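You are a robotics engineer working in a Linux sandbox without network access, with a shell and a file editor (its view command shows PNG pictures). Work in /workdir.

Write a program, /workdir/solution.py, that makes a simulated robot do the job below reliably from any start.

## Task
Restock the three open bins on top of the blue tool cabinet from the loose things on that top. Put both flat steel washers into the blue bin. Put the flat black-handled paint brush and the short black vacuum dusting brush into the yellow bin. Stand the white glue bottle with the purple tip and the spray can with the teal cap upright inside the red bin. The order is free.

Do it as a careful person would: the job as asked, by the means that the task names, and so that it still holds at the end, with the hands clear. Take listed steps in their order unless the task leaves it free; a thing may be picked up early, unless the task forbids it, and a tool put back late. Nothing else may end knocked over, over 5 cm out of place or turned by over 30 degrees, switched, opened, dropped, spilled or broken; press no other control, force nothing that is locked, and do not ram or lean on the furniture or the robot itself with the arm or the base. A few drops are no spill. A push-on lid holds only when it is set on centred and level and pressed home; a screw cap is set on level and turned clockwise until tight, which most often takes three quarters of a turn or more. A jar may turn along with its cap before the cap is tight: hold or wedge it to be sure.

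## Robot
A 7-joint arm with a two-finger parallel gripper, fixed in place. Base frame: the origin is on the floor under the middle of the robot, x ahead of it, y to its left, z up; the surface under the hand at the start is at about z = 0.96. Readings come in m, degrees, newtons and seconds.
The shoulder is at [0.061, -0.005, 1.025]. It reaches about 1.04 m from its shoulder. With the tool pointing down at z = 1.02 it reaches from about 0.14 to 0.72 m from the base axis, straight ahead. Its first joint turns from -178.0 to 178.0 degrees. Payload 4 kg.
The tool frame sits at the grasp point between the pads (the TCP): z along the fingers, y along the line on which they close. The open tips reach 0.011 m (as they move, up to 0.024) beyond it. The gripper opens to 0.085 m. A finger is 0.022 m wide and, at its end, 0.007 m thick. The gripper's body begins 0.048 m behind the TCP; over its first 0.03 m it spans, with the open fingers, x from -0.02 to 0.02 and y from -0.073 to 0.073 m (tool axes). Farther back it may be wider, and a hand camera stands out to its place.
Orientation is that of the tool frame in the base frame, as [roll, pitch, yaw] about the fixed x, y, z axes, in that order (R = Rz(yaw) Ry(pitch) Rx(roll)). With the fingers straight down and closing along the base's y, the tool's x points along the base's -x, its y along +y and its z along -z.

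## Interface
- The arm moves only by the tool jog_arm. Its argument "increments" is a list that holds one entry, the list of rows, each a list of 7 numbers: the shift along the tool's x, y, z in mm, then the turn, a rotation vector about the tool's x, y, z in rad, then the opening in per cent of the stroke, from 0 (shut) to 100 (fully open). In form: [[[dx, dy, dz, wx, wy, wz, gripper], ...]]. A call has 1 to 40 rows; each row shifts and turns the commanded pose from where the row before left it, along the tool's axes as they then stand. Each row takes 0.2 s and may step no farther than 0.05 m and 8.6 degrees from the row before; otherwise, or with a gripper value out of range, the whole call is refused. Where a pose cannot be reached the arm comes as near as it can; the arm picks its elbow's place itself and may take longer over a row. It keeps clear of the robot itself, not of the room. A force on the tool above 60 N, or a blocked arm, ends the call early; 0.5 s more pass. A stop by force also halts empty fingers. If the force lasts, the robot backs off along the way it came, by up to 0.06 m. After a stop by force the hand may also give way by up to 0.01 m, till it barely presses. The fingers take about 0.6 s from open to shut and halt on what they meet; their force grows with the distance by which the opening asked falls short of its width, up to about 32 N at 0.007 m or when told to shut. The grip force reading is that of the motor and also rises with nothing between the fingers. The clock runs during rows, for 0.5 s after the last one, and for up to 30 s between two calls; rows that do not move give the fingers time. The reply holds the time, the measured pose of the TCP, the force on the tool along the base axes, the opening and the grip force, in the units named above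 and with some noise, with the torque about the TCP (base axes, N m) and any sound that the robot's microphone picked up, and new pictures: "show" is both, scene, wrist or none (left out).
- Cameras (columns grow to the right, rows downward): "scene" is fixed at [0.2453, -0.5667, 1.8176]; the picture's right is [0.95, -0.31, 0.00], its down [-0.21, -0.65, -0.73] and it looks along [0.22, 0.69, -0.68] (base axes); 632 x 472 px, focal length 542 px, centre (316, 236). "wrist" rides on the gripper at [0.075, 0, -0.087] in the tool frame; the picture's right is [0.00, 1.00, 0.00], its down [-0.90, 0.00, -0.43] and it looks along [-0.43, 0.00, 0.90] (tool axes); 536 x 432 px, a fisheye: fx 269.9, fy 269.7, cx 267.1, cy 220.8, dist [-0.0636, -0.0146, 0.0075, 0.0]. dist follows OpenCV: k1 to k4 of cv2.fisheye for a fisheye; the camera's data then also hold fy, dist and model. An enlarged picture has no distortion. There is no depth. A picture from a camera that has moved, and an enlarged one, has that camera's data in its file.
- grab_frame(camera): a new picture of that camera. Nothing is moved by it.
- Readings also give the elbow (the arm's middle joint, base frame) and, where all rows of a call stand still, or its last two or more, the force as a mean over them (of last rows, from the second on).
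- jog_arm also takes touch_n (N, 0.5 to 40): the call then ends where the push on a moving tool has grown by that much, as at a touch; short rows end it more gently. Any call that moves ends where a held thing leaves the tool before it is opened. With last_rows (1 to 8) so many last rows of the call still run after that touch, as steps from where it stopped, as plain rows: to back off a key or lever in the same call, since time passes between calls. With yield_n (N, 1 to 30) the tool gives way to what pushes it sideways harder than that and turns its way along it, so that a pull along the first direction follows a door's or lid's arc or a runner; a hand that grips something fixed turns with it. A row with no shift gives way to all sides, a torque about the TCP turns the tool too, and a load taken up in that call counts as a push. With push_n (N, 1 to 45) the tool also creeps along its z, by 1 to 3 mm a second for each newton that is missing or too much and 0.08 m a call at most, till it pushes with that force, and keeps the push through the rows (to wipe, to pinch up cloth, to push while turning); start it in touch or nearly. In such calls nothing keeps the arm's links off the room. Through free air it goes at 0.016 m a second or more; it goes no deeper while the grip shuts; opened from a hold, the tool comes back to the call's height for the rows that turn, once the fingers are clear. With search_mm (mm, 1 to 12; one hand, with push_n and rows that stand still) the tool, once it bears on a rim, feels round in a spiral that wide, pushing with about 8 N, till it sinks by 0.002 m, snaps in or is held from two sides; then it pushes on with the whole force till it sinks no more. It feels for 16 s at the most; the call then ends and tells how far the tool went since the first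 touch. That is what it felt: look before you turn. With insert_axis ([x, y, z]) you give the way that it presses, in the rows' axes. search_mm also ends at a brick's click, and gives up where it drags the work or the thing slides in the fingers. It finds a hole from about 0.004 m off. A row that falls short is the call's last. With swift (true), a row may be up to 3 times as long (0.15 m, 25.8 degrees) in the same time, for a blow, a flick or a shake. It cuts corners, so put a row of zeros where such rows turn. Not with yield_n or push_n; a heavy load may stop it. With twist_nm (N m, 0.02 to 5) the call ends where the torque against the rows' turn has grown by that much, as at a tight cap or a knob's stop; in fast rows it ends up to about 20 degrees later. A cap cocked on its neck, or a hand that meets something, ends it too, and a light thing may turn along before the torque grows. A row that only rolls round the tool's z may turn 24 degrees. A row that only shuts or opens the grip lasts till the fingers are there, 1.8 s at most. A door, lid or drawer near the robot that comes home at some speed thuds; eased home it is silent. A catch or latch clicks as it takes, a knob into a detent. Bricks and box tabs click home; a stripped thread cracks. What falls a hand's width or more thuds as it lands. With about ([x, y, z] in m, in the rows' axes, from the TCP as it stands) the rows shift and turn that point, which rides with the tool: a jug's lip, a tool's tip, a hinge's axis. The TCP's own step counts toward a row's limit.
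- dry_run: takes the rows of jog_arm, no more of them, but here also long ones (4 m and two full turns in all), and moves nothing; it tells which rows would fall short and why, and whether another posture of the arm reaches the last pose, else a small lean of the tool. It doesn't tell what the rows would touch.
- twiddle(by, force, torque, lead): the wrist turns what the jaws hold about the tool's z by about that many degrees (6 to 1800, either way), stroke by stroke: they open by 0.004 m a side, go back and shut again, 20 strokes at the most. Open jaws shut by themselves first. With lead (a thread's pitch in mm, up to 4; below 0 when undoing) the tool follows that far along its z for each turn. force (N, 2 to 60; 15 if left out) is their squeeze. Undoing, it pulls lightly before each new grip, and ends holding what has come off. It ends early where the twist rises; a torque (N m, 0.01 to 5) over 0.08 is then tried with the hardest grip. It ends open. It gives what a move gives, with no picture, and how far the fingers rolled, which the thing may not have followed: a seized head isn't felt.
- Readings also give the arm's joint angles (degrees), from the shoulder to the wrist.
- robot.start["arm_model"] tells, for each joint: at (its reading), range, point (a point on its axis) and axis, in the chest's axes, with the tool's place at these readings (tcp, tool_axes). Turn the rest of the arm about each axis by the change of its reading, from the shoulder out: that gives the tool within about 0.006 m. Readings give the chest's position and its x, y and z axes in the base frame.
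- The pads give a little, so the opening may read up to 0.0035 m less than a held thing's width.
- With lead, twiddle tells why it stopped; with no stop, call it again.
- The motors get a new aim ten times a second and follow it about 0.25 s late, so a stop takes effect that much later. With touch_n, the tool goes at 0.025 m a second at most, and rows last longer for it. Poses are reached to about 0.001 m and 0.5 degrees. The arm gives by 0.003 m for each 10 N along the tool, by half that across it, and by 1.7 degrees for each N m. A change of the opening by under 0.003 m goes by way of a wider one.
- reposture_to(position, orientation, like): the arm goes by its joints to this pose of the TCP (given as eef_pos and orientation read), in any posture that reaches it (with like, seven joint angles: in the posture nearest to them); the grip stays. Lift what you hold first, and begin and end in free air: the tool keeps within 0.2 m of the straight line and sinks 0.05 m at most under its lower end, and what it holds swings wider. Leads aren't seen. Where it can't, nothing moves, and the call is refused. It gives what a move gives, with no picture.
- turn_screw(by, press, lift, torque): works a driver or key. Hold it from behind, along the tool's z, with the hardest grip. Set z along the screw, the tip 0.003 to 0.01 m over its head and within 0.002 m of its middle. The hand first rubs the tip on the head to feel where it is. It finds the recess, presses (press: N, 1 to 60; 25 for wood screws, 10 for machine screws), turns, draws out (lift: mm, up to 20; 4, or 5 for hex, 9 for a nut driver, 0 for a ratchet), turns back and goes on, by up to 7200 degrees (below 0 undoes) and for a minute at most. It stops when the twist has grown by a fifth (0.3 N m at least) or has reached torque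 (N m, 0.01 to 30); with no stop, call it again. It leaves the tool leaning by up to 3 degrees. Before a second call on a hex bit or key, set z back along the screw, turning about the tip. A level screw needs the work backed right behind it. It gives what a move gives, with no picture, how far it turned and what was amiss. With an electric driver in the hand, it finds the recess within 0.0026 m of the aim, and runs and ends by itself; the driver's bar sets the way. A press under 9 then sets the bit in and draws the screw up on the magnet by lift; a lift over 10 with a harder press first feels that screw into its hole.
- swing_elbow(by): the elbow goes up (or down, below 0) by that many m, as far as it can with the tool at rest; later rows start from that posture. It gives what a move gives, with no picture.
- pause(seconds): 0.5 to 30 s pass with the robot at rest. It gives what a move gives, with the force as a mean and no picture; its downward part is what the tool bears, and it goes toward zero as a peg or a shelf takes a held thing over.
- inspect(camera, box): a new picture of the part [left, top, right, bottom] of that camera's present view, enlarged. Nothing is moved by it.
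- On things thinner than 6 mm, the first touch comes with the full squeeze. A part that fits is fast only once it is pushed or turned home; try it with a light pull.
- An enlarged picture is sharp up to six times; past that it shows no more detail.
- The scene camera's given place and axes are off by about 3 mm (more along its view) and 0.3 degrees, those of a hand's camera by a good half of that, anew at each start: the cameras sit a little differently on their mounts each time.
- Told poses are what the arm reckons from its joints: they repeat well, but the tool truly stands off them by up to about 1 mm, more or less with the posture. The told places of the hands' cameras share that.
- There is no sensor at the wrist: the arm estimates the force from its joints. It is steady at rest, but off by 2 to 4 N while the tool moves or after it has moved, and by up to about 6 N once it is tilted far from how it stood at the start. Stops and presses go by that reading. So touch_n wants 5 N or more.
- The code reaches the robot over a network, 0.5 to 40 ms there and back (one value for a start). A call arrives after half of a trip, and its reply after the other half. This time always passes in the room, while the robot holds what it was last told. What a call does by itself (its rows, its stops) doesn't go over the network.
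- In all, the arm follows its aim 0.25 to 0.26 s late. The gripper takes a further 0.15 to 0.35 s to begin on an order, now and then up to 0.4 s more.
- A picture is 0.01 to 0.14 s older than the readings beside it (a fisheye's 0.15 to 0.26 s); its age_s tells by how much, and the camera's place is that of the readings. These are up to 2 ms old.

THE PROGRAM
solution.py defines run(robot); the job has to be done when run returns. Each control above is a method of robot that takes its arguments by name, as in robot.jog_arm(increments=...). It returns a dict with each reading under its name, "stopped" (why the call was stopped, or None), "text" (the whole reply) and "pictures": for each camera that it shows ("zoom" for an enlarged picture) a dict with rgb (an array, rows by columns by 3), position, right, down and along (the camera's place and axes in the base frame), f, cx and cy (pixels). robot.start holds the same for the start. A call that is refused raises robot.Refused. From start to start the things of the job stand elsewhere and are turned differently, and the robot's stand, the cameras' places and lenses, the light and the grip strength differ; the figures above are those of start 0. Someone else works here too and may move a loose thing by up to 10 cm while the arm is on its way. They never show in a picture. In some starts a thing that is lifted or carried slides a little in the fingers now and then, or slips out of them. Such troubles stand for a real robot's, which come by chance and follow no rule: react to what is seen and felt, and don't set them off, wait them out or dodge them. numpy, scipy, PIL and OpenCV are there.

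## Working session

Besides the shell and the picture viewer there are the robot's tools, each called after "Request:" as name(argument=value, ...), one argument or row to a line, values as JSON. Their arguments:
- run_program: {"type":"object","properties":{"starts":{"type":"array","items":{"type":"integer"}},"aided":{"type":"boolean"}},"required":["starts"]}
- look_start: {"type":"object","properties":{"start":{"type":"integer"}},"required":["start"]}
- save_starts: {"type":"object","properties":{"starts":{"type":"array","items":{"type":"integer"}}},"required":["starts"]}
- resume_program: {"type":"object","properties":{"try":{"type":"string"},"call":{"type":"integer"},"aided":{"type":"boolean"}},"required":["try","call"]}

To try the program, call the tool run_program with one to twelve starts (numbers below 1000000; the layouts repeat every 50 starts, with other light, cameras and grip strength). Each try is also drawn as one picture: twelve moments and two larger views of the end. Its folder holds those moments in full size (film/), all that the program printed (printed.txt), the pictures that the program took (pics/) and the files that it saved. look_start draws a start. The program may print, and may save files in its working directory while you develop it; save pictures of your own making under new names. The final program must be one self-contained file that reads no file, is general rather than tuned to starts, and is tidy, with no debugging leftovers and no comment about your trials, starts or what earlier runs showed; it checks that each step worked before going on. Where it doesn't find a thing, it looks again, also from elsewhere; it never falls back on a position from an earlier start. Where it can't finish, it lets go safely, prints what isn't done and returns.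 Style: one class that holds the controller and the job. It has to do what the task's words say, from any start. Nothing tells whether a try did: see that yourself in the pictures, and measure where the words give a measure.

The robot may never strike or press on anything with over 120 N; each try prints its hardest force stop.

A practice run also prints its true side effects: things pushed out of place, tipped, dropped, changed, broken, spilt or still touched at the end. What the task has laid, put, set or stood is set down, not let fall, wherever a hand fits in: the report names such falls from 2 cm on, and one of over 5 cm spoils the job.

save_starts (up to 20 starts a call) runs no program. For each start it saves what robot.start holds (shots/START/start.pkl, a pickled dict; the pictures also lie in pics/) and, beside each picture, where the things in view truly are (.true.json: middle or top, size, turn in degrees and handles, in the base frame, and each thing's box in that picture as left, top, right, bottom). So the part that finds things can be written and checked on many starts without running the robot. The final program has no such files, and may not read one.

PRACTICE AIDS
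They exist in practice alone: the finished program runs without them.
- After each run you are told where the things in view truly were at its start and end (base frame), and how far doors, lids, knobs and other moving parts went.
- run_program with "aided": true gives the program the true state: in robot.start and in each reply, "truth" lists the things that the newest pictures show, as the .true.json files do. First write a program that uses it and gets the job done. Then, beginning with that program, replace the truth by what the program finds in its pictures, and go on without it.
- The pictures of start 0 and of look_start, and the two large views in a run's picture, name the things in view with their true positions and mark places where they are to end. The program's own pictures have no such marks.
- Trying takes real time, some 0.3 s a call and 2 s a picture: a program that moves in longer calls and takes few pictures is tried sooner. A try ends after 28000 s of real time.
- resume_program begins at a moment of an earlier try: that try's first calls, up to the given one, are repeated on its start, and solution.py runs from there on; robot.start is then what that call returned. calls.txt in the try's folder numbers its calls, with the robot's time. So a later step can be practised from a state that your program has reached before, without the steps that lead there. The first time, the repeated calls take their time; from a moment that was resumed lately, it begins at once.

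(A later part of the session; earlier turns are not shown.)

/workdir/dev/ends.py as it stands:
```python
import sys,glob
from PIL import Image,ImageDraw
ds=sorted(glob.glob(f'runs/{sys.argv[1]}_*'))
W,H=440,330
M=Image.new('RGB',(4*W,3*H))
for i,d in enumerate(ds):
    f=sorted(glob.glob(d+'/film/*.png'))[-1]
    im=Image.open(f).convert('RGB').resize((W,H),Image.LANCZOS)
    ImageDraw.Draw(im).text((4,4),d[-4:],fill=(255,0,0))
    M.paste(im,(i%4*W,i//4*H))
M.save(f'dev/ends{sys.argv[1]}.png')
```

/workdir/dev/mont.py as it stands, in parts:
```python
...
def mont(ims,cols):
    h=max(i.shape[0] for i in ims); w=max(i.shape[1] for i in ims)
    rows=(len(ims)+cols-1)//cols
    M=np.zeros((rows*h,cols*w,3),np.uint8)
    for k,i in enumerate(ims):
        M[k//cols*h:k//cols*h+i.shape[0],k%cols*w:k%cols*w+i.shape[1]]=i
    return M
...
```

Request:
run_program(
  starts=[2072,2073,2074,2075,2076,2077,2078,2079,2080,2081,2082,2083],
)

```text
start 2072: the program ran to its end; ended at 394 s after 222 calls; force stops 0; side effects: none; picture: runs/077_start2072/film.png
truly, at the start (base frame, m): washer middle [0.519, 0.004, 0.961], turned 153.0 degrees; parts bin middle [0.656, 0.012, 1.022], turned -92.0 degrees; washer middle [0.436, 0.103, 0.961], turned -167.0 degrees; black-handled paint brush middle [0.581, 0.15, 0.966], turned -90.0 degrees; parts bin middle [0.707, 0.25, 1.022], turned -90.0 degrees; black dusting brush attachment middle [0.508, 0.252, 0.979], turned -87.0 degrees; glue bottle middle [0.43, 0.009, 1.047], turned -36.0 degrees; parts bin top [0.645, -0.182, 0.964], turned 75.0 degrees; contact cleaner can middle [0.43, -0.095, 1.041], turned 116.0 degrees; lid middle [0.43, -0.095, 1.113], turned 116.0 degrees; parts bin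 middle [0.645, -0.182, 1.022], turned 75.0 degrees
truly, at the end (base frame, m): washer middle [0.682, 0.012, 0.965], turned 110.0 degrees; parts bin middle [0.656, 0.012, 1.022], turned -91.0 degrees; washer middle [0.615, 0.018, 0.965], turned -153.0 degrees; black-handled paint brush middle [0.706, 0.262, 0.97], turned -79.0 degrees; parts bin middle [0.707, 0.25, 1.022], turned -90.0 degrees; black dusting brush attachment middle [0.687, 0.275, 0.994], turned -64.0 degrees; glue bottle middle [0.602, -0.155, 1.051], turned -44.0 degrees; contact cleaner can middle [0.693, -0.195, 1.045], turned 53.0 degrees; lid middle [0.693, -0.195, 1.117], turned 53.0 degrees; parts bin middle [0.645, -0.182, 1.022], turned 75.0 degrees; top tool cabinet drawer middle [0.508, 0.03, 0.841], slid to 0.0 (shut 0.0, open 0.375); toothbrush middle [0.705, 0.208, 0.972], turned 0.0 degrees
truly, parts that move: top tool cabinet drawer slides from 0 (shut) to 375 (open) mm: 0 at the start, 0 to 0 on the way, 0 at the end; second tool cabinet drawer slides from 0 (shut) to 375 (open) mm: 0 at the start, 0 to 0 on the way, 0 at the end; third tool cabinet drawer slides from 0 (shut) to 375 (open) mm: 0 at the start, 0 to 0 on the way, 0 at the end

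start 2073: the program ran to its end; ended at 374 s after 211 calls; force stops 0; side effects: none; picture: runs/077_start2073/film.png
truly, at the start (base frame, m): washer middle [0.53, -0.002, 0.961], turned 111.0 degrees; parts bin middle [0.757, 0.08, 1.022], turned -90.0 degrees; washer middle [0.601, 0.064, 0.961], turned 49.0 degrees; black-handled paint brush middle [0.57, 0.173, 0.966], turned -158.0 degrees; parts bin middle [0.757, 0.3, 1.022], turned -90.0 degrees; black dusting brush attachment middle [0.558, 0.302, 0.979], turned -87.0 degrees; glue bottle middle [0.474, -0.082, 1.047], turned 76.0 degrees; contact cleaner can middle [0.576, -0.139, 1.041], turned 170.0 degrees; lid middle [0.576, -0.139, 1.113], turned 170.0 degrees
truly, at the end (base frame, m): washer middle [0.731, 0.088, 0.965], turned -133.0 degrees; parts bin middle [0.755, 0.078, 1.022], turned -90.0 degrees; washer middle [0.785, 0.057, 0.965], turned 11.0 degrees; black-handled paint brush middle [0.759, 0.328, 0.97], turned -81.0 degrees; parts bin middle [0.757, 0.3, 1.022], turned -90.0 degrees; black dusting brush attachment middle [0.745, 0.315, 0.993], turned -59.0 degrees; glue bottle middle [0.703, -0.155, 1.051], turned 152.0 degrees; contact cleaner can middle [0.802, -0.164, 1.045], turned 131.0 degrees; lid middle [0.802, -0.164, 1.117], turned 131.0 degrees; toothbrush middle [0.755, 0.258, 0.972], turned 0.0 degrees; top tool cabinet drawer middle [0.558, 0.08, 0.841], slid to 0.0 (shut 0.0, open 0.375); parts bin middle [0.754, -0.166, 1.022], turned 97.0 degrees
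truly, parts that move: top tool cabinet drawer slides from 0 (shut) to 375 (open) mm: 0 at the start, 0 to 0 on the way, 0 at the end; second tool cabinet drawer slides from 0 (shut) to 375 (open) mm: 0 at the start, 0 to 0 on the way, 0 at the end; third tool cabinet drawer slides from 0 (shut) to 375 (open) mm: 0 at the start, 0 to 0 on the way, 0 at the end

start 2074: the program ran to its end; ended at 427 s after 261 calls; force stops 0; side effects: none; picture: runs/077_start2074/film.png
truly, at the start (base frame, m): washer middle [0.423, 0.159, 0.961], turned 139.0 degrees; parts bin middle [0.707, -0.02, 1.022], turned -90.0 degrees; washer middle [0.417, 0.087, 0.961], turned -11.0 degrees; black-handled paint brush middle [0.581, 0.1, 0.966], turned -90.0 degrees; parts bin middle [0.707, 0.2, 1.022], turned -90.0 degrees; black dusting brush attachment middle [0.508, 0.202, 0.979], turned -87.0 degrees; glue bottle middle [0.474, 0.022, 1.047], turned -104.0 degrees; contact cleaner can middle [0.469, -0.307, 1.041], turned 112.0 degrees
truly, at the end (base frame, m): washer middle [0.739, -0.033, 0.965], turned 135.0 degrees; parts bin middle [0.707, -0.02, 1.022], turned -90.0 degrees; washer middle [0.661, -0.02, 0.965], turned -47.0 degrees; black-handled paint brush middle [0.745, 0.201, 0.97], turned -89.0 degrees; parts bin middle [0.724, 0.206, 1.022], turned -90.0 degrees; black dusting brush attachment middle [0.725, 0.221, 0.991], turned -60.0 degrees; glue bottle middle [0.62, -0.183, 1.051], turned -179.0 degrees; contact cleaner can middle [0.722, -0.198, 1.045], turned 80.0 degrees; lid middle [0.722, -0.198, 1.117], turned 80.0 degrees; parts bin middle [0.677, -0.197, 1.022], turned -90.0 degrees; top tool cabinet drawer middle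 [0.508, -0.02, 0.841], slid to 0.0 (shut 0.0, open 0.375)
truly, parts that move: top tool cabinet drawer slides from 0 (shut) to 375 (open) mm: 0 at the start, 0 to 0 on the way, 0 at the end
Looking again: the washer slipped out of the fingers.

start 2075: the program ran to its end; ended at 456 s after 267 calls; force stops 0; side effects: none; picture: runs/077_start2075/film.png
truly, at the start (base frame, m): washer middle [0.516, 0.21, 0.961], turned 146.0 degrees; parts bin middle [0.757, 0.03, 1.022], turned -90.0 degrees; washer middle [0.613, 0.065, 0.961], turned 174.0 degrees; black-handled paint brush middle [0.631, 0.15, 0.966], turned -90.0 degrees; parts bin middle [0.757, 0.25, 1.022], turned -90.0 degrees; black dusting brush attachment middle [0.558, 0.252, 0.979], turned -87.0 degrees; glue bottle middle [0.526, -0.172, 1.047], turned 171.0 degrees; parts bin top [0.725, -0.2, 0.964], turned -75.0 degrees; contact cleaner can middle [0.482, -0.262, 1.041], turned 4.0 degrees; lid middle [0.482, -0.262, 1.113], turned 4.0 degrees
truly, at the end (base frame, m): washer middle [0.722, -0.003, 0.965], turned 50.0 degrees; parts bin middle [0.756, 0.029, 1.022], turned -89.0 degrees; washer middle [0.786, 0.013, 0.965], turned -108.0 degrees; black-handled paint brush middle [0.742, 0.244, 0.97], turned -90.0 degrees; parts bin middle [0.757, 0.25, 1.022], turned -90.0 degrees; black dusting brush attachment middle [0.772, 0.283, 0.987], turned -81.0 degrees; glue bottle middle [0.666, -0.2, 1.051], turned 154.0 degrees; parts bin top [0.725, -0.2, 0.964], turned -75.0 degrees; contact cleaner can middle [0.771, -0.187, 1.045], turned -7.0 degrees; lid middle [0.771, -0.187, 1.117], turned -7.0 degrees; parts bin middle [0.725, -0.2, 1.022],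 turned -75.0 degrees; toothbrush middle [0.755, 0.208, 0.972], turned 0.0 degrees; top tool cabinet drawer middle [0.558, 0.03, 0.841], slid to 0.0 (shut 0.0, open 0.375)
truly, parts that move: top tool cabinet drawer slides from 0 (shut) to 375 (open) mm: 0 at the start, 0 to 0 on the way, 0 at the end; second tool cabinet drawer slides from 0 (shut) to 375 (open) mm: 0 at the start, 0 to 0 on the way, 0 at the end; third tool cabinet drawer slides from 0 (shut) to 375 (open) mm: 0 at the start, 0 to 0 on the way, 0 at the end
Looking again: the blue bin had to be drawn back to its place.

start 2076: the program ran to its end; ended at 410 s after 258 calls; force stops 0; side effects: none; picture: runs/077_start2076/film.png
truly, at the start (base frame, m): washer middle [0.372, 0.091, 0.961], turned -12.0 degrees; parts bin middle [0.657, 0.08, 1.022], turned -90.0 degrees; washer middle [0.46, 0.029, 0.961], turned 47.0 degrees; black-handled paint brush middle [0.531, 0.2, 0.966], turned -90.0 degrees; parts bin middle [0.657, 0.3, 1.022], turned -90.0 degrees; black dusting brush attachment middle [0.458, 0.302, 0.979], turned -87.0 degrees; glue bottle middle [0.467, -0.079, 1.047], turned 62.0 degrees; contact cleaner can middle [0.381, -0.21, 1.041], turned 108.0 degrees; lid middle [0.381, -0.21, 1.113], turned 108.0 degrees
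truly, at the end (base frame, m): washer middle [0.625, 0.093, 0.965], turned 74.0 degrees; parts bin middle [0.657, 0.08, 1.022], turned -90.0 degrees; washer middle [0.686, 0.049, 0.965], turned 27.0 degrees; black-handled paint brush middle [0.644, 0.301, 0.97], turned -92.0 degrees; parts bin middle [0.658, 0.302, 1.022], turned -90.0 degrees; black dusting brush attachment middle [0.672, 0.327, 0.989], turned -72.0 degrees; glue bottle middle [0.602, -0.123, 1.051], turned 111.0 degrees; contact cleaner can middle [0.704, -0.141, 1.045], turned 108.0 degrees; lid middle [0.704, -0.141, 1.117], turned 108.0 degrees; top tool cabinet drawer middle [0.458, 0.08, 0.841], slid to 0.0 (shut 0.0, open 0.375); parts bin middle [0.657, -0.14, 1.022], turned -90.0 degrees
truly, parts that move: top tool cabinet drawer slides from 0 (shut) to 375 (open) mm: 0 at the start, 0 to 0 on the way, 0 at the end; second tool cabinet drawer slides from 0 (shut) to 375 (open) mm: 0 at the start, 0 to 0 on the way, 0 at the end
Looking again: the washer slipped out of the fingers.

start 2077: the program ran to its end; ended at 551 s after 342 calls; force stops 0; side effects: none; picture: runs/077_start2077/film.png
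truly, at the start (base frame, m): washer middle [0.512, 0.103, 0.961], turned 30.0 degrees; parts bin middle [0.757, -0.02, 1.022], turned -90.0 degrees; washer middle [0.465, -0.144, 0.961], turned 14.0 degrees; black-handled paint brush middle [0.592, 0.017, 0.966], turned -3.0 degrees; parts bin middle [0.757, 0.2, 1.022], turned -90.0 degrees; black dusting brush attachment middle [0.558, 0.202, 0.979], turned -87.0 degrees; glue bottle middle [0.536, -0.153, 1.047], turned 116.0 degrees; parts bin top [0.78, -0.229, 0.964], turned -180.0 degrees; contact cleaner can middle [0.566, -0.272, 1.041], turned -3.0 degrees; lid middle [0.566, -0.272, 1.113], turned -3.0 degrees
truly, at the end (base frame, m): washer middle [0.778, -0.037, 0.965], turned -57.0 degrees; parts bin middle [0.761, -0.022, 1.022], turned -91.0 degrees; washer middle [0.735, 0.014, 0.965], turned 93.0 degrees; black-handled paint brush middle [0.751, 0.199, 0.97], turned -90.0 degrees; parts bin middle [0.757, 0.2, 1.022], turned -90.0 degrees; black dusting brush attachment middle [0.766, 0.219, 0.994], turned -52.0 degrees; glue bottle middle [0.763, -0.172, 1.051], turned 126.0 degrees; contact cleaner can middle [0.778, -0.274, 1.045], turned -48.0 degrees; lid middle [0.778, -0.274, 1.117], turned -48.0 degrees; top tool cabinet drawer middle [0.558, -0.02, 0.841], slid to 0.0 (shut 0.0, open 0.375); parts bin middle [0.78, -0.229, 1.022], turned -180.0 degrees
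truly, parts that move: top tool cabinet drawer slides from 0 (shut) to 375 (open) mm: 0 at the start, 0 to 0 on the way, 0 at the end; second tool cabinet drawer slides from 0 (shut) to 375 (open) mm: 0 at the start, 0 to 0 on the way, 0 at the end
Looking again: the washer slipped out of the fingers.
Looking again: the washer slipped out of the fingers.

start 2078: the program ran to its end; ended at 348 s after 205 calls; force stops 0; side effects: none; picture: runs/077_start2078/film.png
truly, at the start (base frame, m): washer middle [0.431, -0.132, 0.961], turned 174.0 degrees; parts bin middle [0.581, -0.006, 1.022], turned 94.0 degrees; washer middle [0.397, -0.147, 0.961], turned 119.0 degrees; black-handled paint brush middle [0.531, 0.15, 0.966], turned -90.0 degrees; parts bin middle [0.657, 0.25, 1.022], turned -90.0 degrees; black dusting brush attachment middle [0.458, 0.252, 0.979], turned -87.0 degrees; glue bottle middle [0.491, -0.216, 1.047], turned 86.0 degrees; contact cleaner can middle [0.382, -0.23, 1.041], turned 149.0 degrees; lid middle [0.382, -0.23, 1.113], turned 149.0 degrees; top tool cabinet drawer middle [0.458, 0.03, 0.841], slid to 0.0 (shut 0.0, open 0.375)
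truly, at the end (base frame, m): washer middle [0.613, 0.007, 0.965], turned -135.0 degrees; parts bin middle [0.581, -0.006, 1.022], turned 94.0 degrees; washer middle [0.552, -0.004, 0.965], turned 144.0 degrees; black-handled paint brush middle [0.648, 0.25, 0.97], turned -90.0 degrees; parts bin middle [0.657, 0.25, 1.022], turned -90.0 degrees; black dusting brush attachment middle [0.632, 0.268, 0.995], turned -47.0 degrees; glue bottle middle [0.6, -0.177, 1.051], turned 158.0 degrees; parts bin top [0.657, -0.19, 0.964], turned -90.0 degrees; contact cleaner can middle [0.703, -0.192, 1.045], turned -137.0 degrees; lid middle [0.703, -0.192, 1.117], turned -137.0 degrees; top tool cabinet drawer middle [0.458, 0.03, 0.841], slid to 0.0 (shut 0.0, open 0.375); parts bin middle [0.657, -0.19, 1.022], turned -90.0 degrees
truly, parts that move: top tool cabinet drawer slides from 0 (shut) to 375 (open) mm: 0 at the start, 0 to 0 on the way, 0 at the end; second tool cabinet drawer slides from 0 (shut) to 375 (open) mm: 0 at the start, 0 to 0 on the way, 0 at the end

start 2079: the program ran to its end; ended at 369 s after 210 calls; force stops 0; side effects: none; picture: runs/077_start2079/film.png
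truly, at the start (base frame, m): washer middle [0.509, -0.141, 0.961], turned -71.0 degrees; parts bin middle [0.707, 0.03, 1.022], turned -90.0 degrees; washer middle [0.413, 0.018, 0.961], turned -135.0 degrees; black-handled paint brush middle [0.581, 0.15, 0.966], turned -90.0 degrees; parts bin middle [0.707, 0.25, 1.022], turned -90.0 degrees; black dusting brush attachment middle [0.508, 0.252, 0.979], turned -87.0 degrees; glue bottle middle [0.535, 0.038, 1.047], turned -98.0 degrees; parts bin top [0.698, -0.199, 0.964], turned -101.0 degrees; contact cleaner can middle [0.488, -0.258, 1.041], turned 17.0 degrees
truly, at the end (base frame, m): washer middle [0.741, 0.012, 0.965], turned -177.0 degrees; parts bin middle [0.707, 0.03, 1.022], turned -90.0 degrees; washer middle [0.664, 0.029, 0.965], turned -169.0 degrees; black-handled paint brush middle [0.715, 0.247, 0.97], turned -90.0 degrees; parts bin middle [0.707, 0.249, 1.022], turned -90.0 degrees; black dusting brush attachment middle [0.697, 0.268, 0.994], turned -51.0 degrees; glue bottle middle [0.643, -0.172, 1.051], turned -100.0 degrees; parts bin top [0.698, -0.199, 0.964], turned -101.0 degrees; contact cleaner can middle [0.746, -0.207, 1.045], turned 83.0 degrees; lid middle [0.746, -0.207, 1.117], turned 83.0 degrees; top tool cabinet drawer middle [0.508, 0.03, 0.841], slid to 0.0 (shut 0.0, open 0.375); parts bin middle [0.698, -0.199, 1.022], turned -101.0 degrees
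truly, parts that move: top tool cabinet drawer slides from 0 (shut) to 375 (open) mm: 0 at the start, 0 to 0 on the way, 0 at the end; second tool cabinet drawer slides from 0 (shut) to 375 (open) mm: 0 at the start, 0 to 0 on the way, 0 at the end; third tool cabinet drawer slides from 0 (shut) to 375 (open) mm: 0 at the start, 0 to 0 on the way, 0 at the end

start 2080: the program ran to its end; ended at 398 s after 232 calls; force stops 0; side effects: none; picture: runs/077_start2080/film.png
truly, at the start (base frame, m): washer middle [0.522, 0.08, 0.961], turned -9.0 degrees; parts bin middle [0.707, 0.03, 1.022], turned -90.0 degrees; washer middle [0.448, 0.019, 0.961], turned 59.0 degrees; black-handled paint brush middle [0.581, 0.15, 0.966], turned -90.0 degrees; parts bin middle [0.707, 0.25, 1.022], turned -90.0 degrees; black dusting brush attachment middle [0.508, 0.252, 0.979], turned -87.0 degrees; glue bottle middle [0.514, -0.14, 1.047], turned 56.0 degrees; contact cleaner can middle [0.438, -0.251, 1.041], turned 161.0 degrees
truly, at the end (base frame, m): washer middle [0.734, 0.034, 0.965], turned 142.0 degrees; parts bin middle [0.707, 0.03, 1.022], turned -90.0 degrees; washer middle [0.669, 0.033, 0.965], turned 79.0 degrees; black-handled paint brush middle [0.708, 0.275, 0.97], turned -84.0 degrees; parts bin middle [0.707, 0.247, 1.022], turned -90.0 degrees; black dusting brush attachment middle [0.744, 0.265, 0.993], turned -53.0 degrees; glue bottle middle [0.666, -0.144, 1.051], turned 42.0 degrees; contact cleaner can middle [0.763, -0.168, 1.045], turned 180.0 degrees; lid middle [0.763, -0.168, 1.117], turned 180.0 degrees; parts bin middle [0.716, -0.162, 1.022], turned 86.0 degrees; top tool cabinet drawer middle [0.508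, 0.03, 0.841], slid to 0.0 (shut 0.0, open 0.375)
truly, parts that move: top tool cabinet drawer slides from 0 (shut) to 375 (open) mm: 0 at the start, 0 to 0 on the way, 0 at the end; second tool cabinet drawer slides from 0 (shut) to 375 (open) mm: 0 at the start, 0 to 0 on the way, 0 at the end; third tool cabinet drawer slides from 0 (shut) to 375 (open) mm: 0 at the start, 0 to 0 on the way, 0 at the end

start 2081: the program ran to its end; ended at 412 s after 258 calls; force stops 0; side effects: none; picture: runs/077_start2081/film.png
truly, at the start (base frame, m): washer middle [0.47, -0.054, 0.961], turned -4.0 degrees; parts bin middle [0.75, 0.075, 1.022], turned -8.0 degrees; washer middle [0.444, 0.026, 0.961], turned -170.0 degrees; black-handled paint brush middle [0.461, 0.152, 0.966], turned 24.0 degrees; parts bin middle [0.707, 0.3, 1.022], turned -90.0 degrees; black dusting brush attachment middle [0.508, 0.302, 0.979], turned -87.0 degrees; glue bottle middle [0.534, 0.005, 1.047], turned 117.0 degrees; parts bin top [0.707, -0.14, 0.964], turned -90.0 degrees; contact cleaner can middle [0.451, -0.183, 1.041], turned -55.0 degrees; lid middle [0.451, -0.183, 1.113], turned -55.0 degrees; parts bin middle [0.707, -0.14, 1.022], turned -90.0 degrees
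truly, at the end (base frame, m): washer middle [0.793, 0.099, 0.965], turned -17.0 degrees; parts bin middle [0.749, 0.075, 1.022], turned -8.0 degrees; washer middle [0.764, 0.04, 0.965], turned -151.0 degrees; black-handled paint brush middle [0.706, 0.312, 0.97], turned -69.0 degrees; parts bin middle [0.707, 0.3, 1.022], turned -90.0 degrees; black dusting brush attachment middle [0.703, 0.3, 0.994], turned -53.0 degrees; glue bottle middle [0.652, -0.13, 1.051], turned 156.0 degrees; parts bin top [0.707, -0.14, 0.964], turned -90.0 degrees; contact cleaner can middle [0.751, -0.134, 1.045], turned -75.0 degrees; lid middle [0.751, -0.134, 1.117], turned -75.0 degrees; toothbrush middle [0.705, 0.258, 0.972], turned 0.0 degrees; top tool cabinet drawer middle [0.508, 0.08, 0.841], slid to 0.0 (shut 0.0, open 0.375); parts bin middle [0.707, -0.14, 1.022], turned -90.0 degrees
truly, parts that move: top tool cabinet drawer slides from 0 (shut) to 375 (open) mm: 0 at the start, 0 to 0 on the way, 0 at the end; second tool cabinet drawer slides from 0 (shut) to 375 (open) mm: 0 at the start, 0 to 0 on the way, 0 at the end; third tool cabinet drawer slides from 0 (shut) to 375 (open) mm: 0 at the start, 0 to 0 on the way, 0 at the end
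Looking again: the washer slipped out of the fingers.

start 2082: the program ran to its end; ended at 398 s after 226 calls; force stops 0; side effects: none; picture: runs/077_start2082/film.png
truly, at the start (base frame, m): washer middle [0.437, 0.056, 0.961], turned -28.0 degrees; parts bin middle [0.739, 0.065, 1.022], turned 168.0 degrees; washer middle [0.409, 0.169, 0.961], turned 137.0 degrees; black-handled paint brush middle [0.535, 0.137, 0.966], turned 178.0 degrees; parts bin middle [0.707, 0.3, 1.022], turned -90.0 degrees; black dusting brush attachment middle [0.508, 0.302, 0.979], turned -87.0 degrees; glue bottle middle [0.428, -0.106, 1.047], turned -76.0 degrees; parts bin top [0.664, -0.168, 0.964], turned 92.0 degrees; contact cleaner can middle [0.428, -0.201, 1.041], turned 115.0 degrees
truly, at the end (base frame, m): washer middle [0.763, 0.117, 0.965], turned -9.0 degrees; parts bin middle [0.739, 0.065, 1.022], turned 168.0 degrees; washer middle [0.781, 0.036, 0.965], turned 130.0 degrees; black-handled paint brush middle [0.694, 0.323, 0.97], turned -75.0 degrees; parts bin middle [0.707, 0.3, 1.022], turned -90.0 degrees; black dusting brush attachment middle [0.7, 0.306, 0.994], turned -45.0 degrees; glue bottle middle [0.614, -0.152, 1.051], turned -64.0 degrees; parts bin top [0.664, -0.168, 0.964], turned 92.0 degrees; contact cleaner can middle [0.708, -0.166, 1.045], turned 84.0 degrees; lid middle [0.708, -0.166, 1.117], turned 84.0 degrees; parts bin middle [0.664, -0.168, 1.022], turned 92.0 degrees; top tool cabinet drawer middle [0.508, 0.08, 0.841], slid to 0.0 (shut 0.0, open 0.375)
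truly, parts that move: top tool cabinet drawer slides from 0 (shut) to 375 (open) mm: 0 at the start, 0 to 0 on the way, 0 at the end; second tool cabinet drawer slides from 0 (shut) to 375 (open) mm: 0 at the start, 0 to 0 on the way, 0 at the end; third tool cabinet drawer slides from 0 (shut) to 375 (open) mm: 0 at the start, 0 to 0 on the way, 0 at the end

start 2083: the program ran to its end; ended at 351 s after 205 calls; force stops 0; side effects: none; picture: runs/077_start2083/film.png
truly, at the start (base frame, m): washer middle [0.369, -0.149, 0.961], turned 164.0 degrees; parts bin middle [0.657, -0.02, 1.022], turned -90.0 degrees; washer middle [0.375, 0.076, 0.961], turned 71.0 degrees; black-handled paint brush middle [0.466, 0.07, 0.966], turned -6.0 degrees; parts bin middle [0.657, 0.2, 1.022], turned -90.0 degrees; black dusting brush attachment middle [0.458, 0.202, 0.979], turned -87.0 degrees; glue bottle middle [0.374, -0.081, 1.047], turned -114.0 degrees; parts bin top [0.657, -0.24, 0.964], turned -90.0 degrees; contact cleaner can middle [0.447, -0.296, 1.041], turned 72.0 degrees; lid middle [0.447, -0.296, 1.113], turned 72.0 degrees; top tool cabinet drawer middle [0.458, -0.02, 0.841], slid to 0.0 (shut 0.0, open 0.375)
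truly, at the end (base frame, m): washer middle [0.604, -0.025, 0.965], turned 128.0 degrees; parts bin middle [0.657, -0.02, 1.022], turned -90.0 degrees; washer middle [0.685, -0.051, 0.965], turned 8.0 degrees; black-handled paint brush middle [0.644, 0.202, 0.97], turned -90.0 degrees; parts bin middle [0.657, 0.2, 1.022], turned -90.0 degrees; black dusting brush attachment middle [0.634, 0.22, 0.995], turned -51.0 degrees; glue bottle middle [0.604, -0.225, 1.051], turned -61.0 degrees; parts bin top [0.657, -0.24, 0.964], turned -90.0 degrees; contact cleaner can middle [0.704, -0.24, 1.045], turned 65.0 degrees; lid middle [0.704, -0.24, 1.117], turned 65.0 degrees; top tool cabinet drawer middle [0.458, -0.02, 0.841], slid to 0.0 (shut 0.0, open 0.375); parts bin middle [0.657, -0.24, 1.022], turned -90.0 degrees
truly, parts that move: top tool cabinet drawer slides from 0 (shut) to 375 (open) mm: 0 at the start, 0 to 0 on the way, 0 at the end; second tool cabinet drawer slides from 0 (shut) to 375 (open) mm: 0 at the start, 0 to 0 on the way, 0 at the end; third tool cabinet drawer slides from 0 (shut) to 375 (open) mm: 0 at the start, 0 to 0 on the way, 0 at the end
```

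```bash
cd /workdir && python3 dev/ends.py 077; awk '$2>270' runs/077_start2075/calls.txt | tr '\n' ';'; echo; ls runs/077_start2075/pics | grep png | tr '\n' ' '; echo; awk '$2>140 && $2<300' runs/077_start2074/calls.txt | tr '\n' ';'; echo;  cat dev/mont.py
```

```text
154 272.2 s jog_arm;155 272.2 s grab_frame;156 272.3 s grab_frame;157 272.5 s inspect;158 284.4 s jog_arm;159 287.2 s jog_arm;160 290.6 s jog_arm;161 292.8 s jog_arm;162 294.7 s jog_arm;163 296.5 s jog_arm;164 299.3 s jog_arm;165 301.2 s jog_arm;166 301.3 s grab_frame;167 301.4 s grab_frame;168 301.8 s inspect;169 307.1 s jog_arm;170 309.1 s jog_arm;171 309.1 s grab_frame;172 309.2 s grab_frame;173 310.4 s jog_arm;174 312.4 s jog_arm;175 314.6 s jog_arm;176 314.6 s grab_frame;177 314.7 s grab_frame;178 315.0 s inspect;179 319.1 s jog_arm;180 321.1 s jog_arm;181 324.2 s jog_arm;182 326.5 s jog_arm;183 327.6 s jog_arm;184 329.6 s jog_arm;185 330.9 s jog_arm;186 337.9 s jog_arm;187 341.5 s jog_arm;188 341.5 s grab_frame;189 341.6 s grab_frame;190 344.8 s jog_arm;191 346.5 s jog_arm;192 350.6 s jog_arm;193 351.7 s jog_arm;194 353.4 s jog_arm;195 355.0 s jog_arm;196 358.3 s jog_arm;197 361.7 s jog_arm;198 363.9 s jog_arm;199 363.9 s grab_frame;200 364.0 s grab_frame;201 364.0 s inspect;202 366.8 s jog_arm;203 366.8 s grab_frame;204 366.9 s grab_frame;205 367.1 s inspect;206 371.7 s jog_arm;207 373.7 s jog_arm;208 373.7 s grab_frame;209 373.8 s grab_frame;210 377.2 s jog_arm;211 377.2 s grab_frame;212 377.2 s grab_frame;213 379.6 s jog_arm;214 380.8 s jog_arm;215 382.5 s jog_arm;216 383.9 s jog_arm;217 389.7 s jog_arm;218 393.8 s jog_arm;219 393.9 s grab_frame;220 393.9 s grab_frame;221 396.9 s jog_arm;222 398.9 s jog_arm;223 403.3 s jog_arm;224 404.8 s jog_arm;225 408.6 s jog_arm;226 412.4 s jog_arm;227 414.3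 s jog_arm;228 414.4 s grab_frame;229 414.4 s grab_frame;230 414.5 s inspect;231 417.7 s jog_arm;232 419.2 s jog_arm;233 422.6 s jog_arm;234 424.2 s jog_arm;235 427.3 s jog_arm;236 428.9 s jog_arm;237 430.6 s jog_arm;238 432.9 s jog_arm;239 434.8 s jog_arm;240 434.9 s grab_frame;241 434.9 s inspect;242 436.5 s jog_arm;243 436.6 s grab_frame;244 436.6 s inspect;245 438.3 s jog_arm;246 438.3 s grab_frame;247 438.4 s inspect;248 440.1 s jog_arm;249 440.1 s grab_frame;250 440.2 s inspect;251 441.8 s jog_arm;252 441.8 s grab_frame;253 441.9 s inspect;254 441.9 s grab_frame;255 447.2 s jog_arm;256 447.3 s grab_frame;257 447.3 s grab_frame;258 447.4 s inspect;259 450.0 s jog_arm;260 450.0 s grab_frame;261 450.1 s grab_frame;262 450.1 s inspect;263 452.6 s jog_arm;264 452.6 s grab_frame;265 452.7 s grab_frame;266 452.8 s inspect;267 455.8 s jog_arm;
000_scene.png 000_wrist.png 003_wrist.png 004_scene.png 006_wrist.png 007_zoom.png 009_wrist.png 010_zoom.png 013_wrist.png 014_zoom.png 016_wrist.png 017_zoom.png 019_wrist.png 020_zoom.png 021_scene.png 024_wrist.png 025_scene.png 026_zoom.png 028_wrist.png 029_scene.png 030_zoom.png 032_wrist.png 033_scene.png 034_zoom.png 036_wrist.png 037_scene.png 040_wrist.png 041_scene.png 043_wrist.png 044_scene.png 049_wrist.png 051_wrist.png 052_wrist.png 053_scene.png 065_wrist.png 066_scene.png 067_zoom.png 069_wrist.png 070_scene.png 074_wrist.png 075_scene.png 077_wrist.png 078_scene.png 084_wrist.png 085_scene.png 097_wrist.png 098_scene.png 099_zoom.png 101_wrist.png 102_scene.png 103_zoom.png 107_wrist.png 108_scene.png 110_wrist.png 111_scene.png 115_wrist.png 116_scene.png 117_zoom.png 128_wrist.png 129_scene.png 138_wrist.png 139_scene.png 140_zoom.png 142_wrist.png 143_scene.png 144_zoom.png 147_wrist.png 148_scene.png 150_wrist.png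 151_scene.png 157_wrist.png 158_scene.png 169_wrist.png 170_scene.png 171_zoom.png 173_wrist.png 174_scene.png 175_zoom.png 185_wrist.png 186_scene.png 187_zoom.png 190_wrist.png 191_scene.png 195_wrist.png 196_scene.png 197_zoom.png 208_wrist.png 209_scene.png 220_wrist.png 221_scene.png 222_zoom.png 224_wrist.png 225_scene.png 226_zoom.png 229_wrist.png 230_scene.png 232_wrist.png 233_scene.png 240_wrist.png 241_scene.png 249_wrist.png 250_scene.png 251_zoom.png 261_wrist.png 262_zoom.png 265_wrist.png 266_zoom.png 268_wrist.png 269_zoom.png 271_wrist.png 272_zoom.png 274_wrist.png 275_zoom.png 276_scene.png 278_wrist.png 279_scene.png 280_zoom.png 282_wrist.png 283_scene.png 284_zoom.png 286_wrist.png 287_scene.png 288_zoom.png 
83 140.7 s jog_arm;84 140.7 s grab_frame;85 140.8 s grab_frame;86 140.8 s inspect;87 143.8 s jog_arm;88 143.8 s grab_frame;89 143.9 s grab_frame;90 144.1 s inspect;91 149.8 s jog_arm;92 151.8 s jog_arm;93 151.8 s grab_frame;94 151.8 s grab_frame;95 153.2 s jog_arm;96 155.1 s jog_arm;97 157.1 s jog_arm;98 157.1 s grab_frame;99 157.1 s grab_frame;100 157.4 s inspect;101 162.9 s jog_arm;102 164.8 s jog_arm;103 168.2 s jog_arm;104 170.6 s jog_arm;105 171.7 s jog_arm;106 173.6 s jog_arm;107 185.2 s jog_arm;108 187.6 s jog_arm;109 187.6 s grab_frame;110 187.7 s grab_frame;111 191.8 s jog_arm;112 195.3 s jog_arm;113 200.4 s jog_arm;114 202.0 s jog_arm;115 205.7 s jog_arm;116 207.3 s jog_arm;117 209.2 s jog_arm;118 209.2 s grab_frame;119 209.3 s grab_frame;120 209.4 s inspect;121 211.7 s jog_arm;122 211.7 s grab_frame;123 211.8 s grab_frame;124 212.0 s inspect;125 216.3 s jog_arm;126 218.7 s jog_arm;127 218.7 s grab_frame;128 218.8 s grab_frame;129 220.3 s jog_arm;130 222.7 s jog_arm;131 224.6 s jog_arm;132 224.6 s grab_frame;133 224.7 s grab_frame;134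 224.9 s inspect;135 229.5 s jog_arm;136 231.5 s jog_arm;137 234.8 s jog_arm;138 236.0 s jog_arm;139 237.5 s jog_arm;140 247.3 s jog_arm;141 248.4 s jog_arm;142 248.4 s grab_frame;143 248.5 s grab_frame;144 251.8 s jog_arm;145 253.8 s jog_arm;146 258.1 s jog_arm;147 259.2 s jog_arm;148 260.9 s jog_arm;149 262.4 s jog_arm;150 266.2 s jog_arm;151 267.9 s jog_arm;152 269.9 s jog_arm;153 269.9 s grab_frame;154 269.9 s grab_frame;155 270.0 s inspect;156 273.1 s jog_arm;157 273.1 s grab_frame;158 273.2 s grab_frame;159 273.4 s inspect;160 278.2 s jog_arm;161 280.4 s jog_arm;162 280.4 s grab_frame;163 280.5 s grab_frame;164 283.9 s jog_arm;165 284.0 s grab_frame;166 284.1 s grab_frame;167 286.4 s jog_arm;168 287.5 s jog_arm;169 289.1 s jog_arm;170 291.1 s jog_arm;171 299.8 s jog_arm;
import pickle,cv2,numpy as np
def mont(ims,cols):
    h=max(i.shape[0] for i in ims); w=max(i.shape[1] for i in ims)
    rows=(len(ims)+cols-1)//cols
    M=np.zeros((rows*h,cols*w,3),np.uint8)
    for k,i in enumerate(ims):
        M[k//cols*h:k//cols*h+i.shape[0],k%cols*w:k%cols*w+i.shape[1]]=i
    return M
if __name__=='__main__':
  for cam in('scene','wrist'):
    for b in range(0,50,9):
        ims=[]
        for s in range(b,min(50,b+9)):
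            d=pickle.load(open(f'shots/{s}/start.pkl','rb'))
            im=d['pictures'][cam]['rgb'][:,:,::-1].copy()
            cv2.putText(im,str(s),(5,25),0,0.9,(0,0,255),2)
            ims.append(im)
        cv2.imwrite(f'dev/m_{cam}_{b}.png',mont(ims,3))
```

View /workdir/dev/ends077.png

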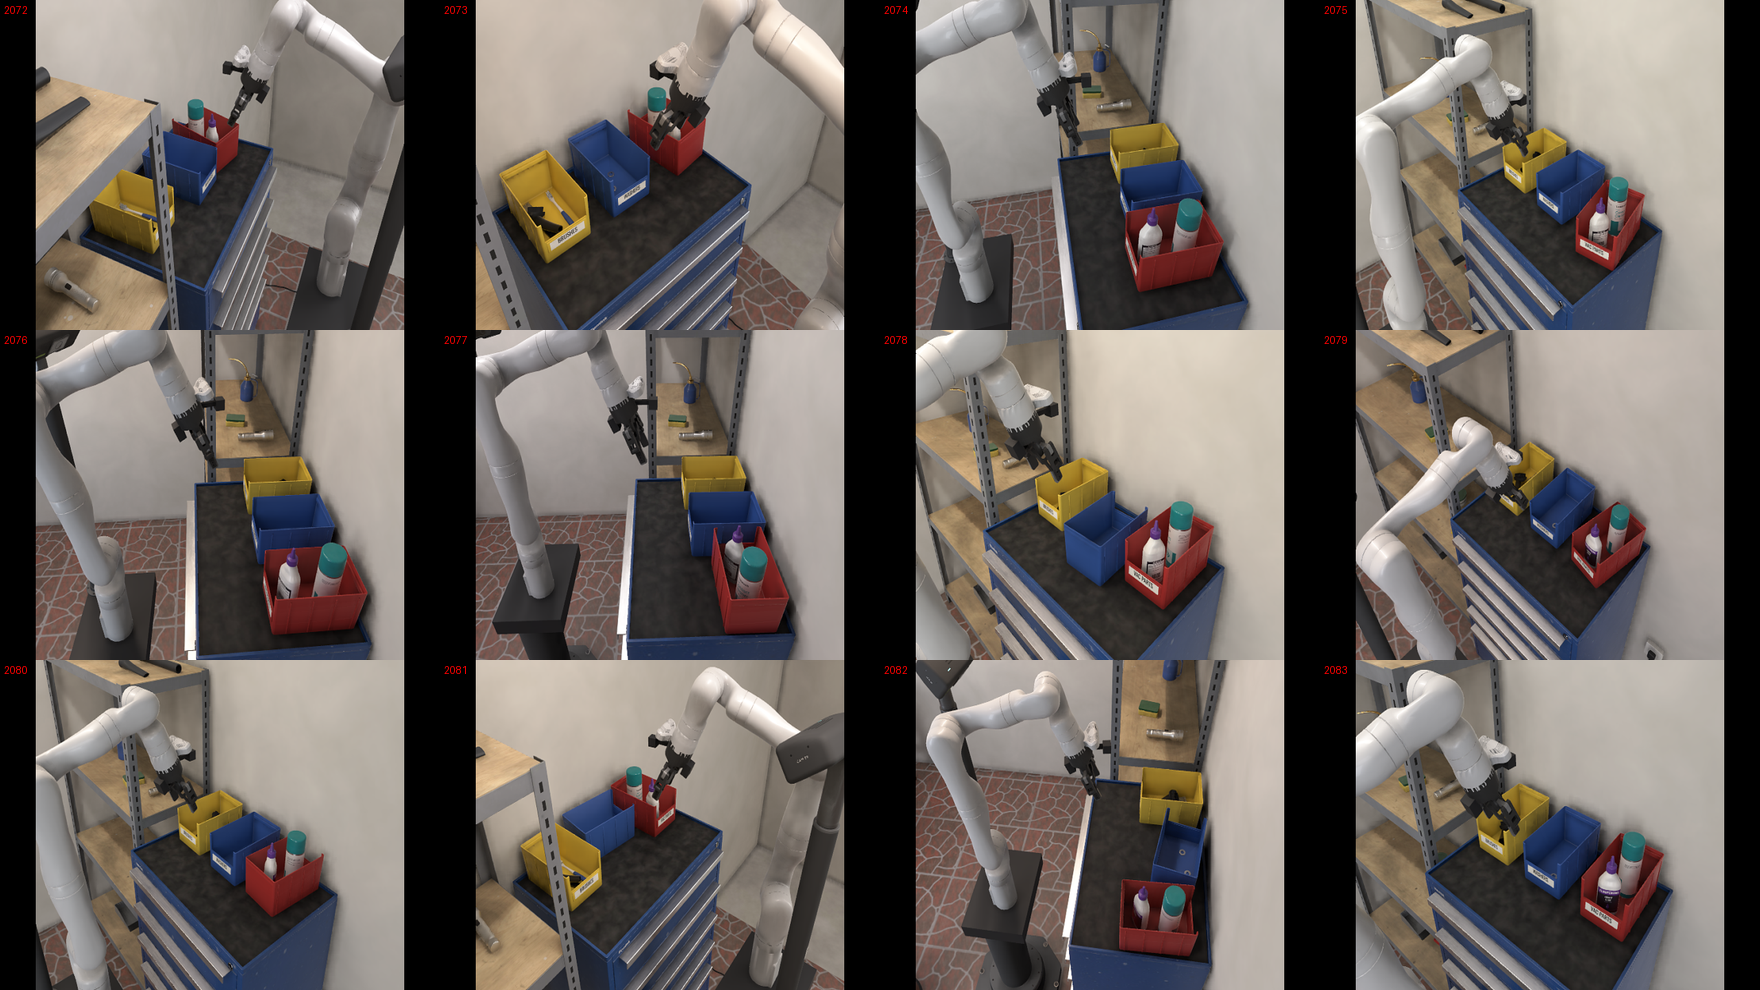

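View /workdir/runs/077_start2075/film.png

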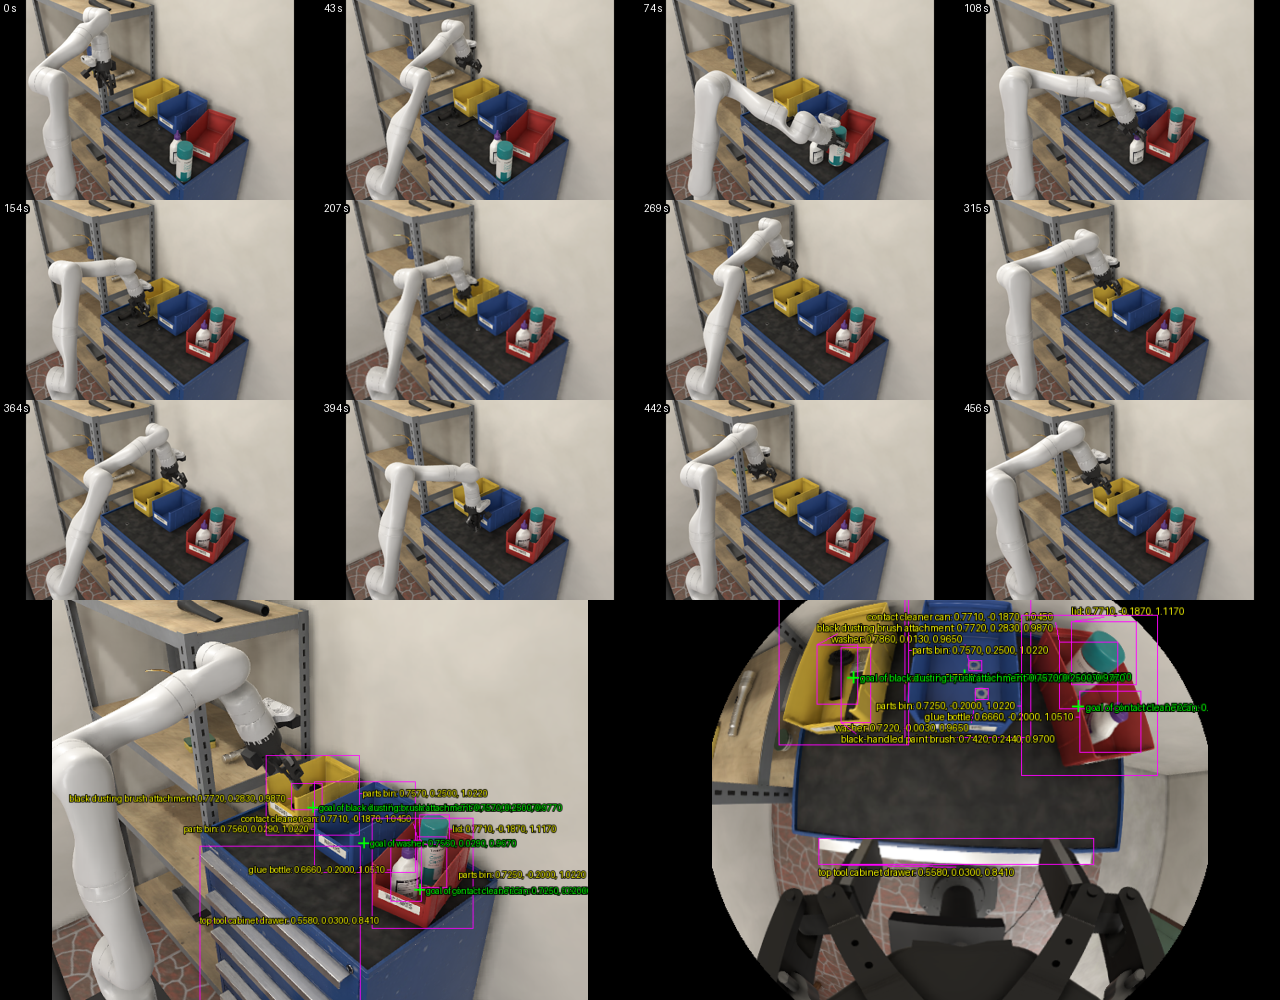

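View /workdir/runs/077_start2074/film.png

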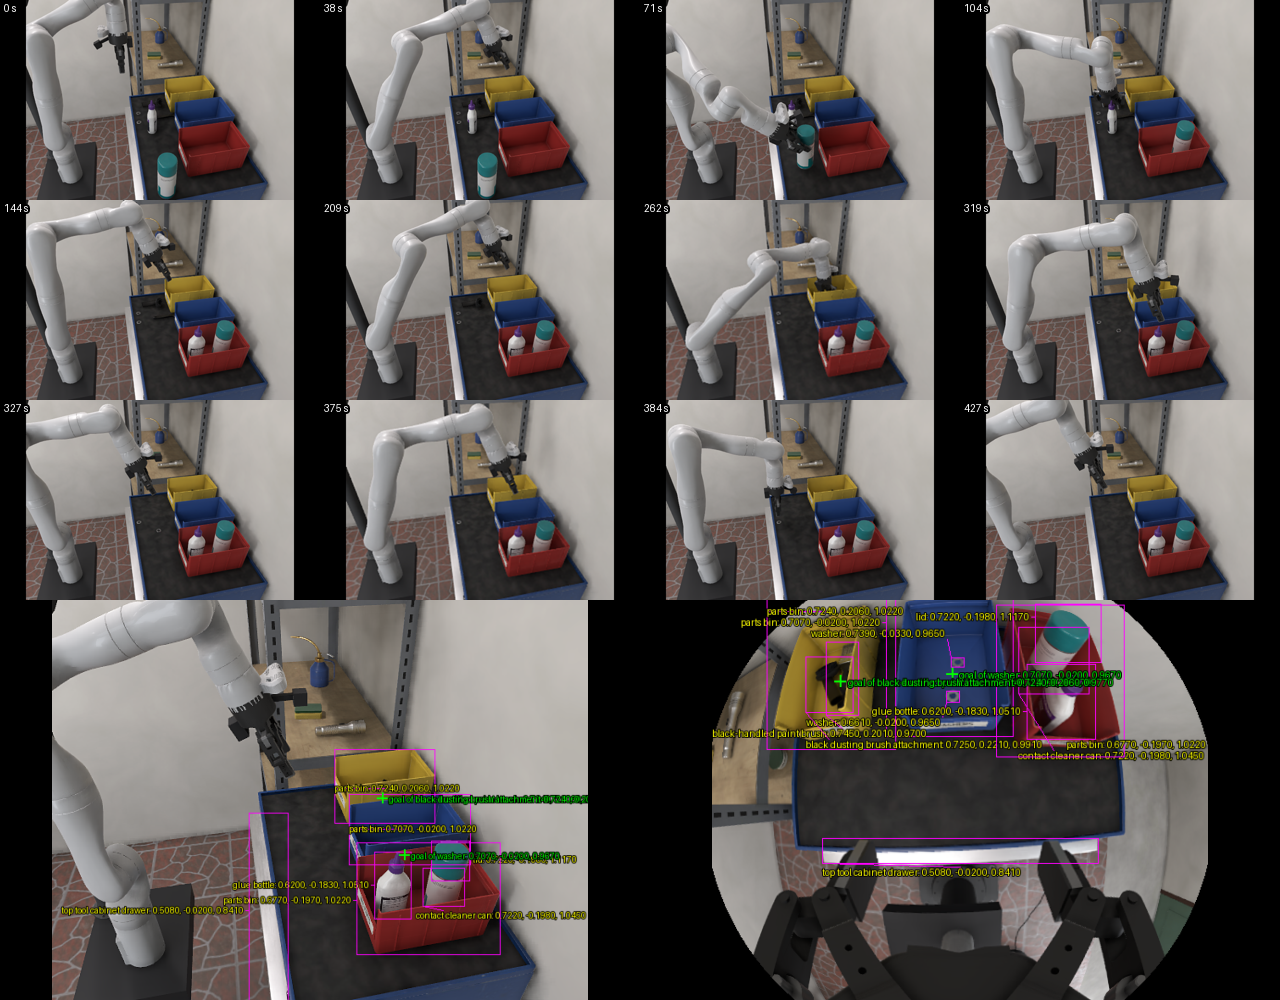

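```bash
cd /workdir && cat > /tmp/mm.py <<'E'
import sys,cv2
sys.path.insert(0,'/workdir/dev')
from mont import mont
out,d,*names=sys.argv[1:]
ims=[]
for n in names:
    im=cv2.imread(f'/workdir/runs/{d}/pics/{n}.png'); im=cv2.resize(im,(480,int(480*im.shape[0]/im.shape[1])))
    cv2.putText(im,n,(5,25),0,0.8,(0,0,255),2); ims.append(im)
cv2.imwrite(out,mont(ims,4))
E
python3 /tmp/mm.py /tmp/a.png 077_start2075 169_wrist 173_wrist 185_wrist 190_wrist 170_scene 174_scene 186_scene 191_scene; ls runs/077_start2074/pics | grep png | tr '\n' ' ' | cut -c500-1200
```

```text
_zoom.png 068_wrist.png 069_scene.png 073_wrist.png 074_scene.png 076_wrist.png 077_scene.png 083_wrist.png 084_scene.png 096_wrist.png 097_scene.png 098_zoom.png 100_wrist.png 101_scene.png 102_zoom.png 106_wrist.png 107_scene.png 111_wrist.png 112_scene.png 113_zoom.png 124_wrist.png 125_scene.png 134_wrist.png 135_scene.png 136_zoom.png 138_wrist.png 139_scene.png 140_zoom.png 143_wrist.png 144_scene.png 148_wrist.png 149_scene.png 150_zoom.png 159_wrist.png 160_scene.png 171_wrist.png 172_scene.png 173_zoom.png 175_wrist.png 176_scene.png 177_zoom.png 180_wrist.png 181_scene.png 183_wrist.png 184_scene.png 195_wrist.png 196_zoom.png 198_wrist.png 199_zoom.png 201_wrist.png 202_zoom.png 20
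```

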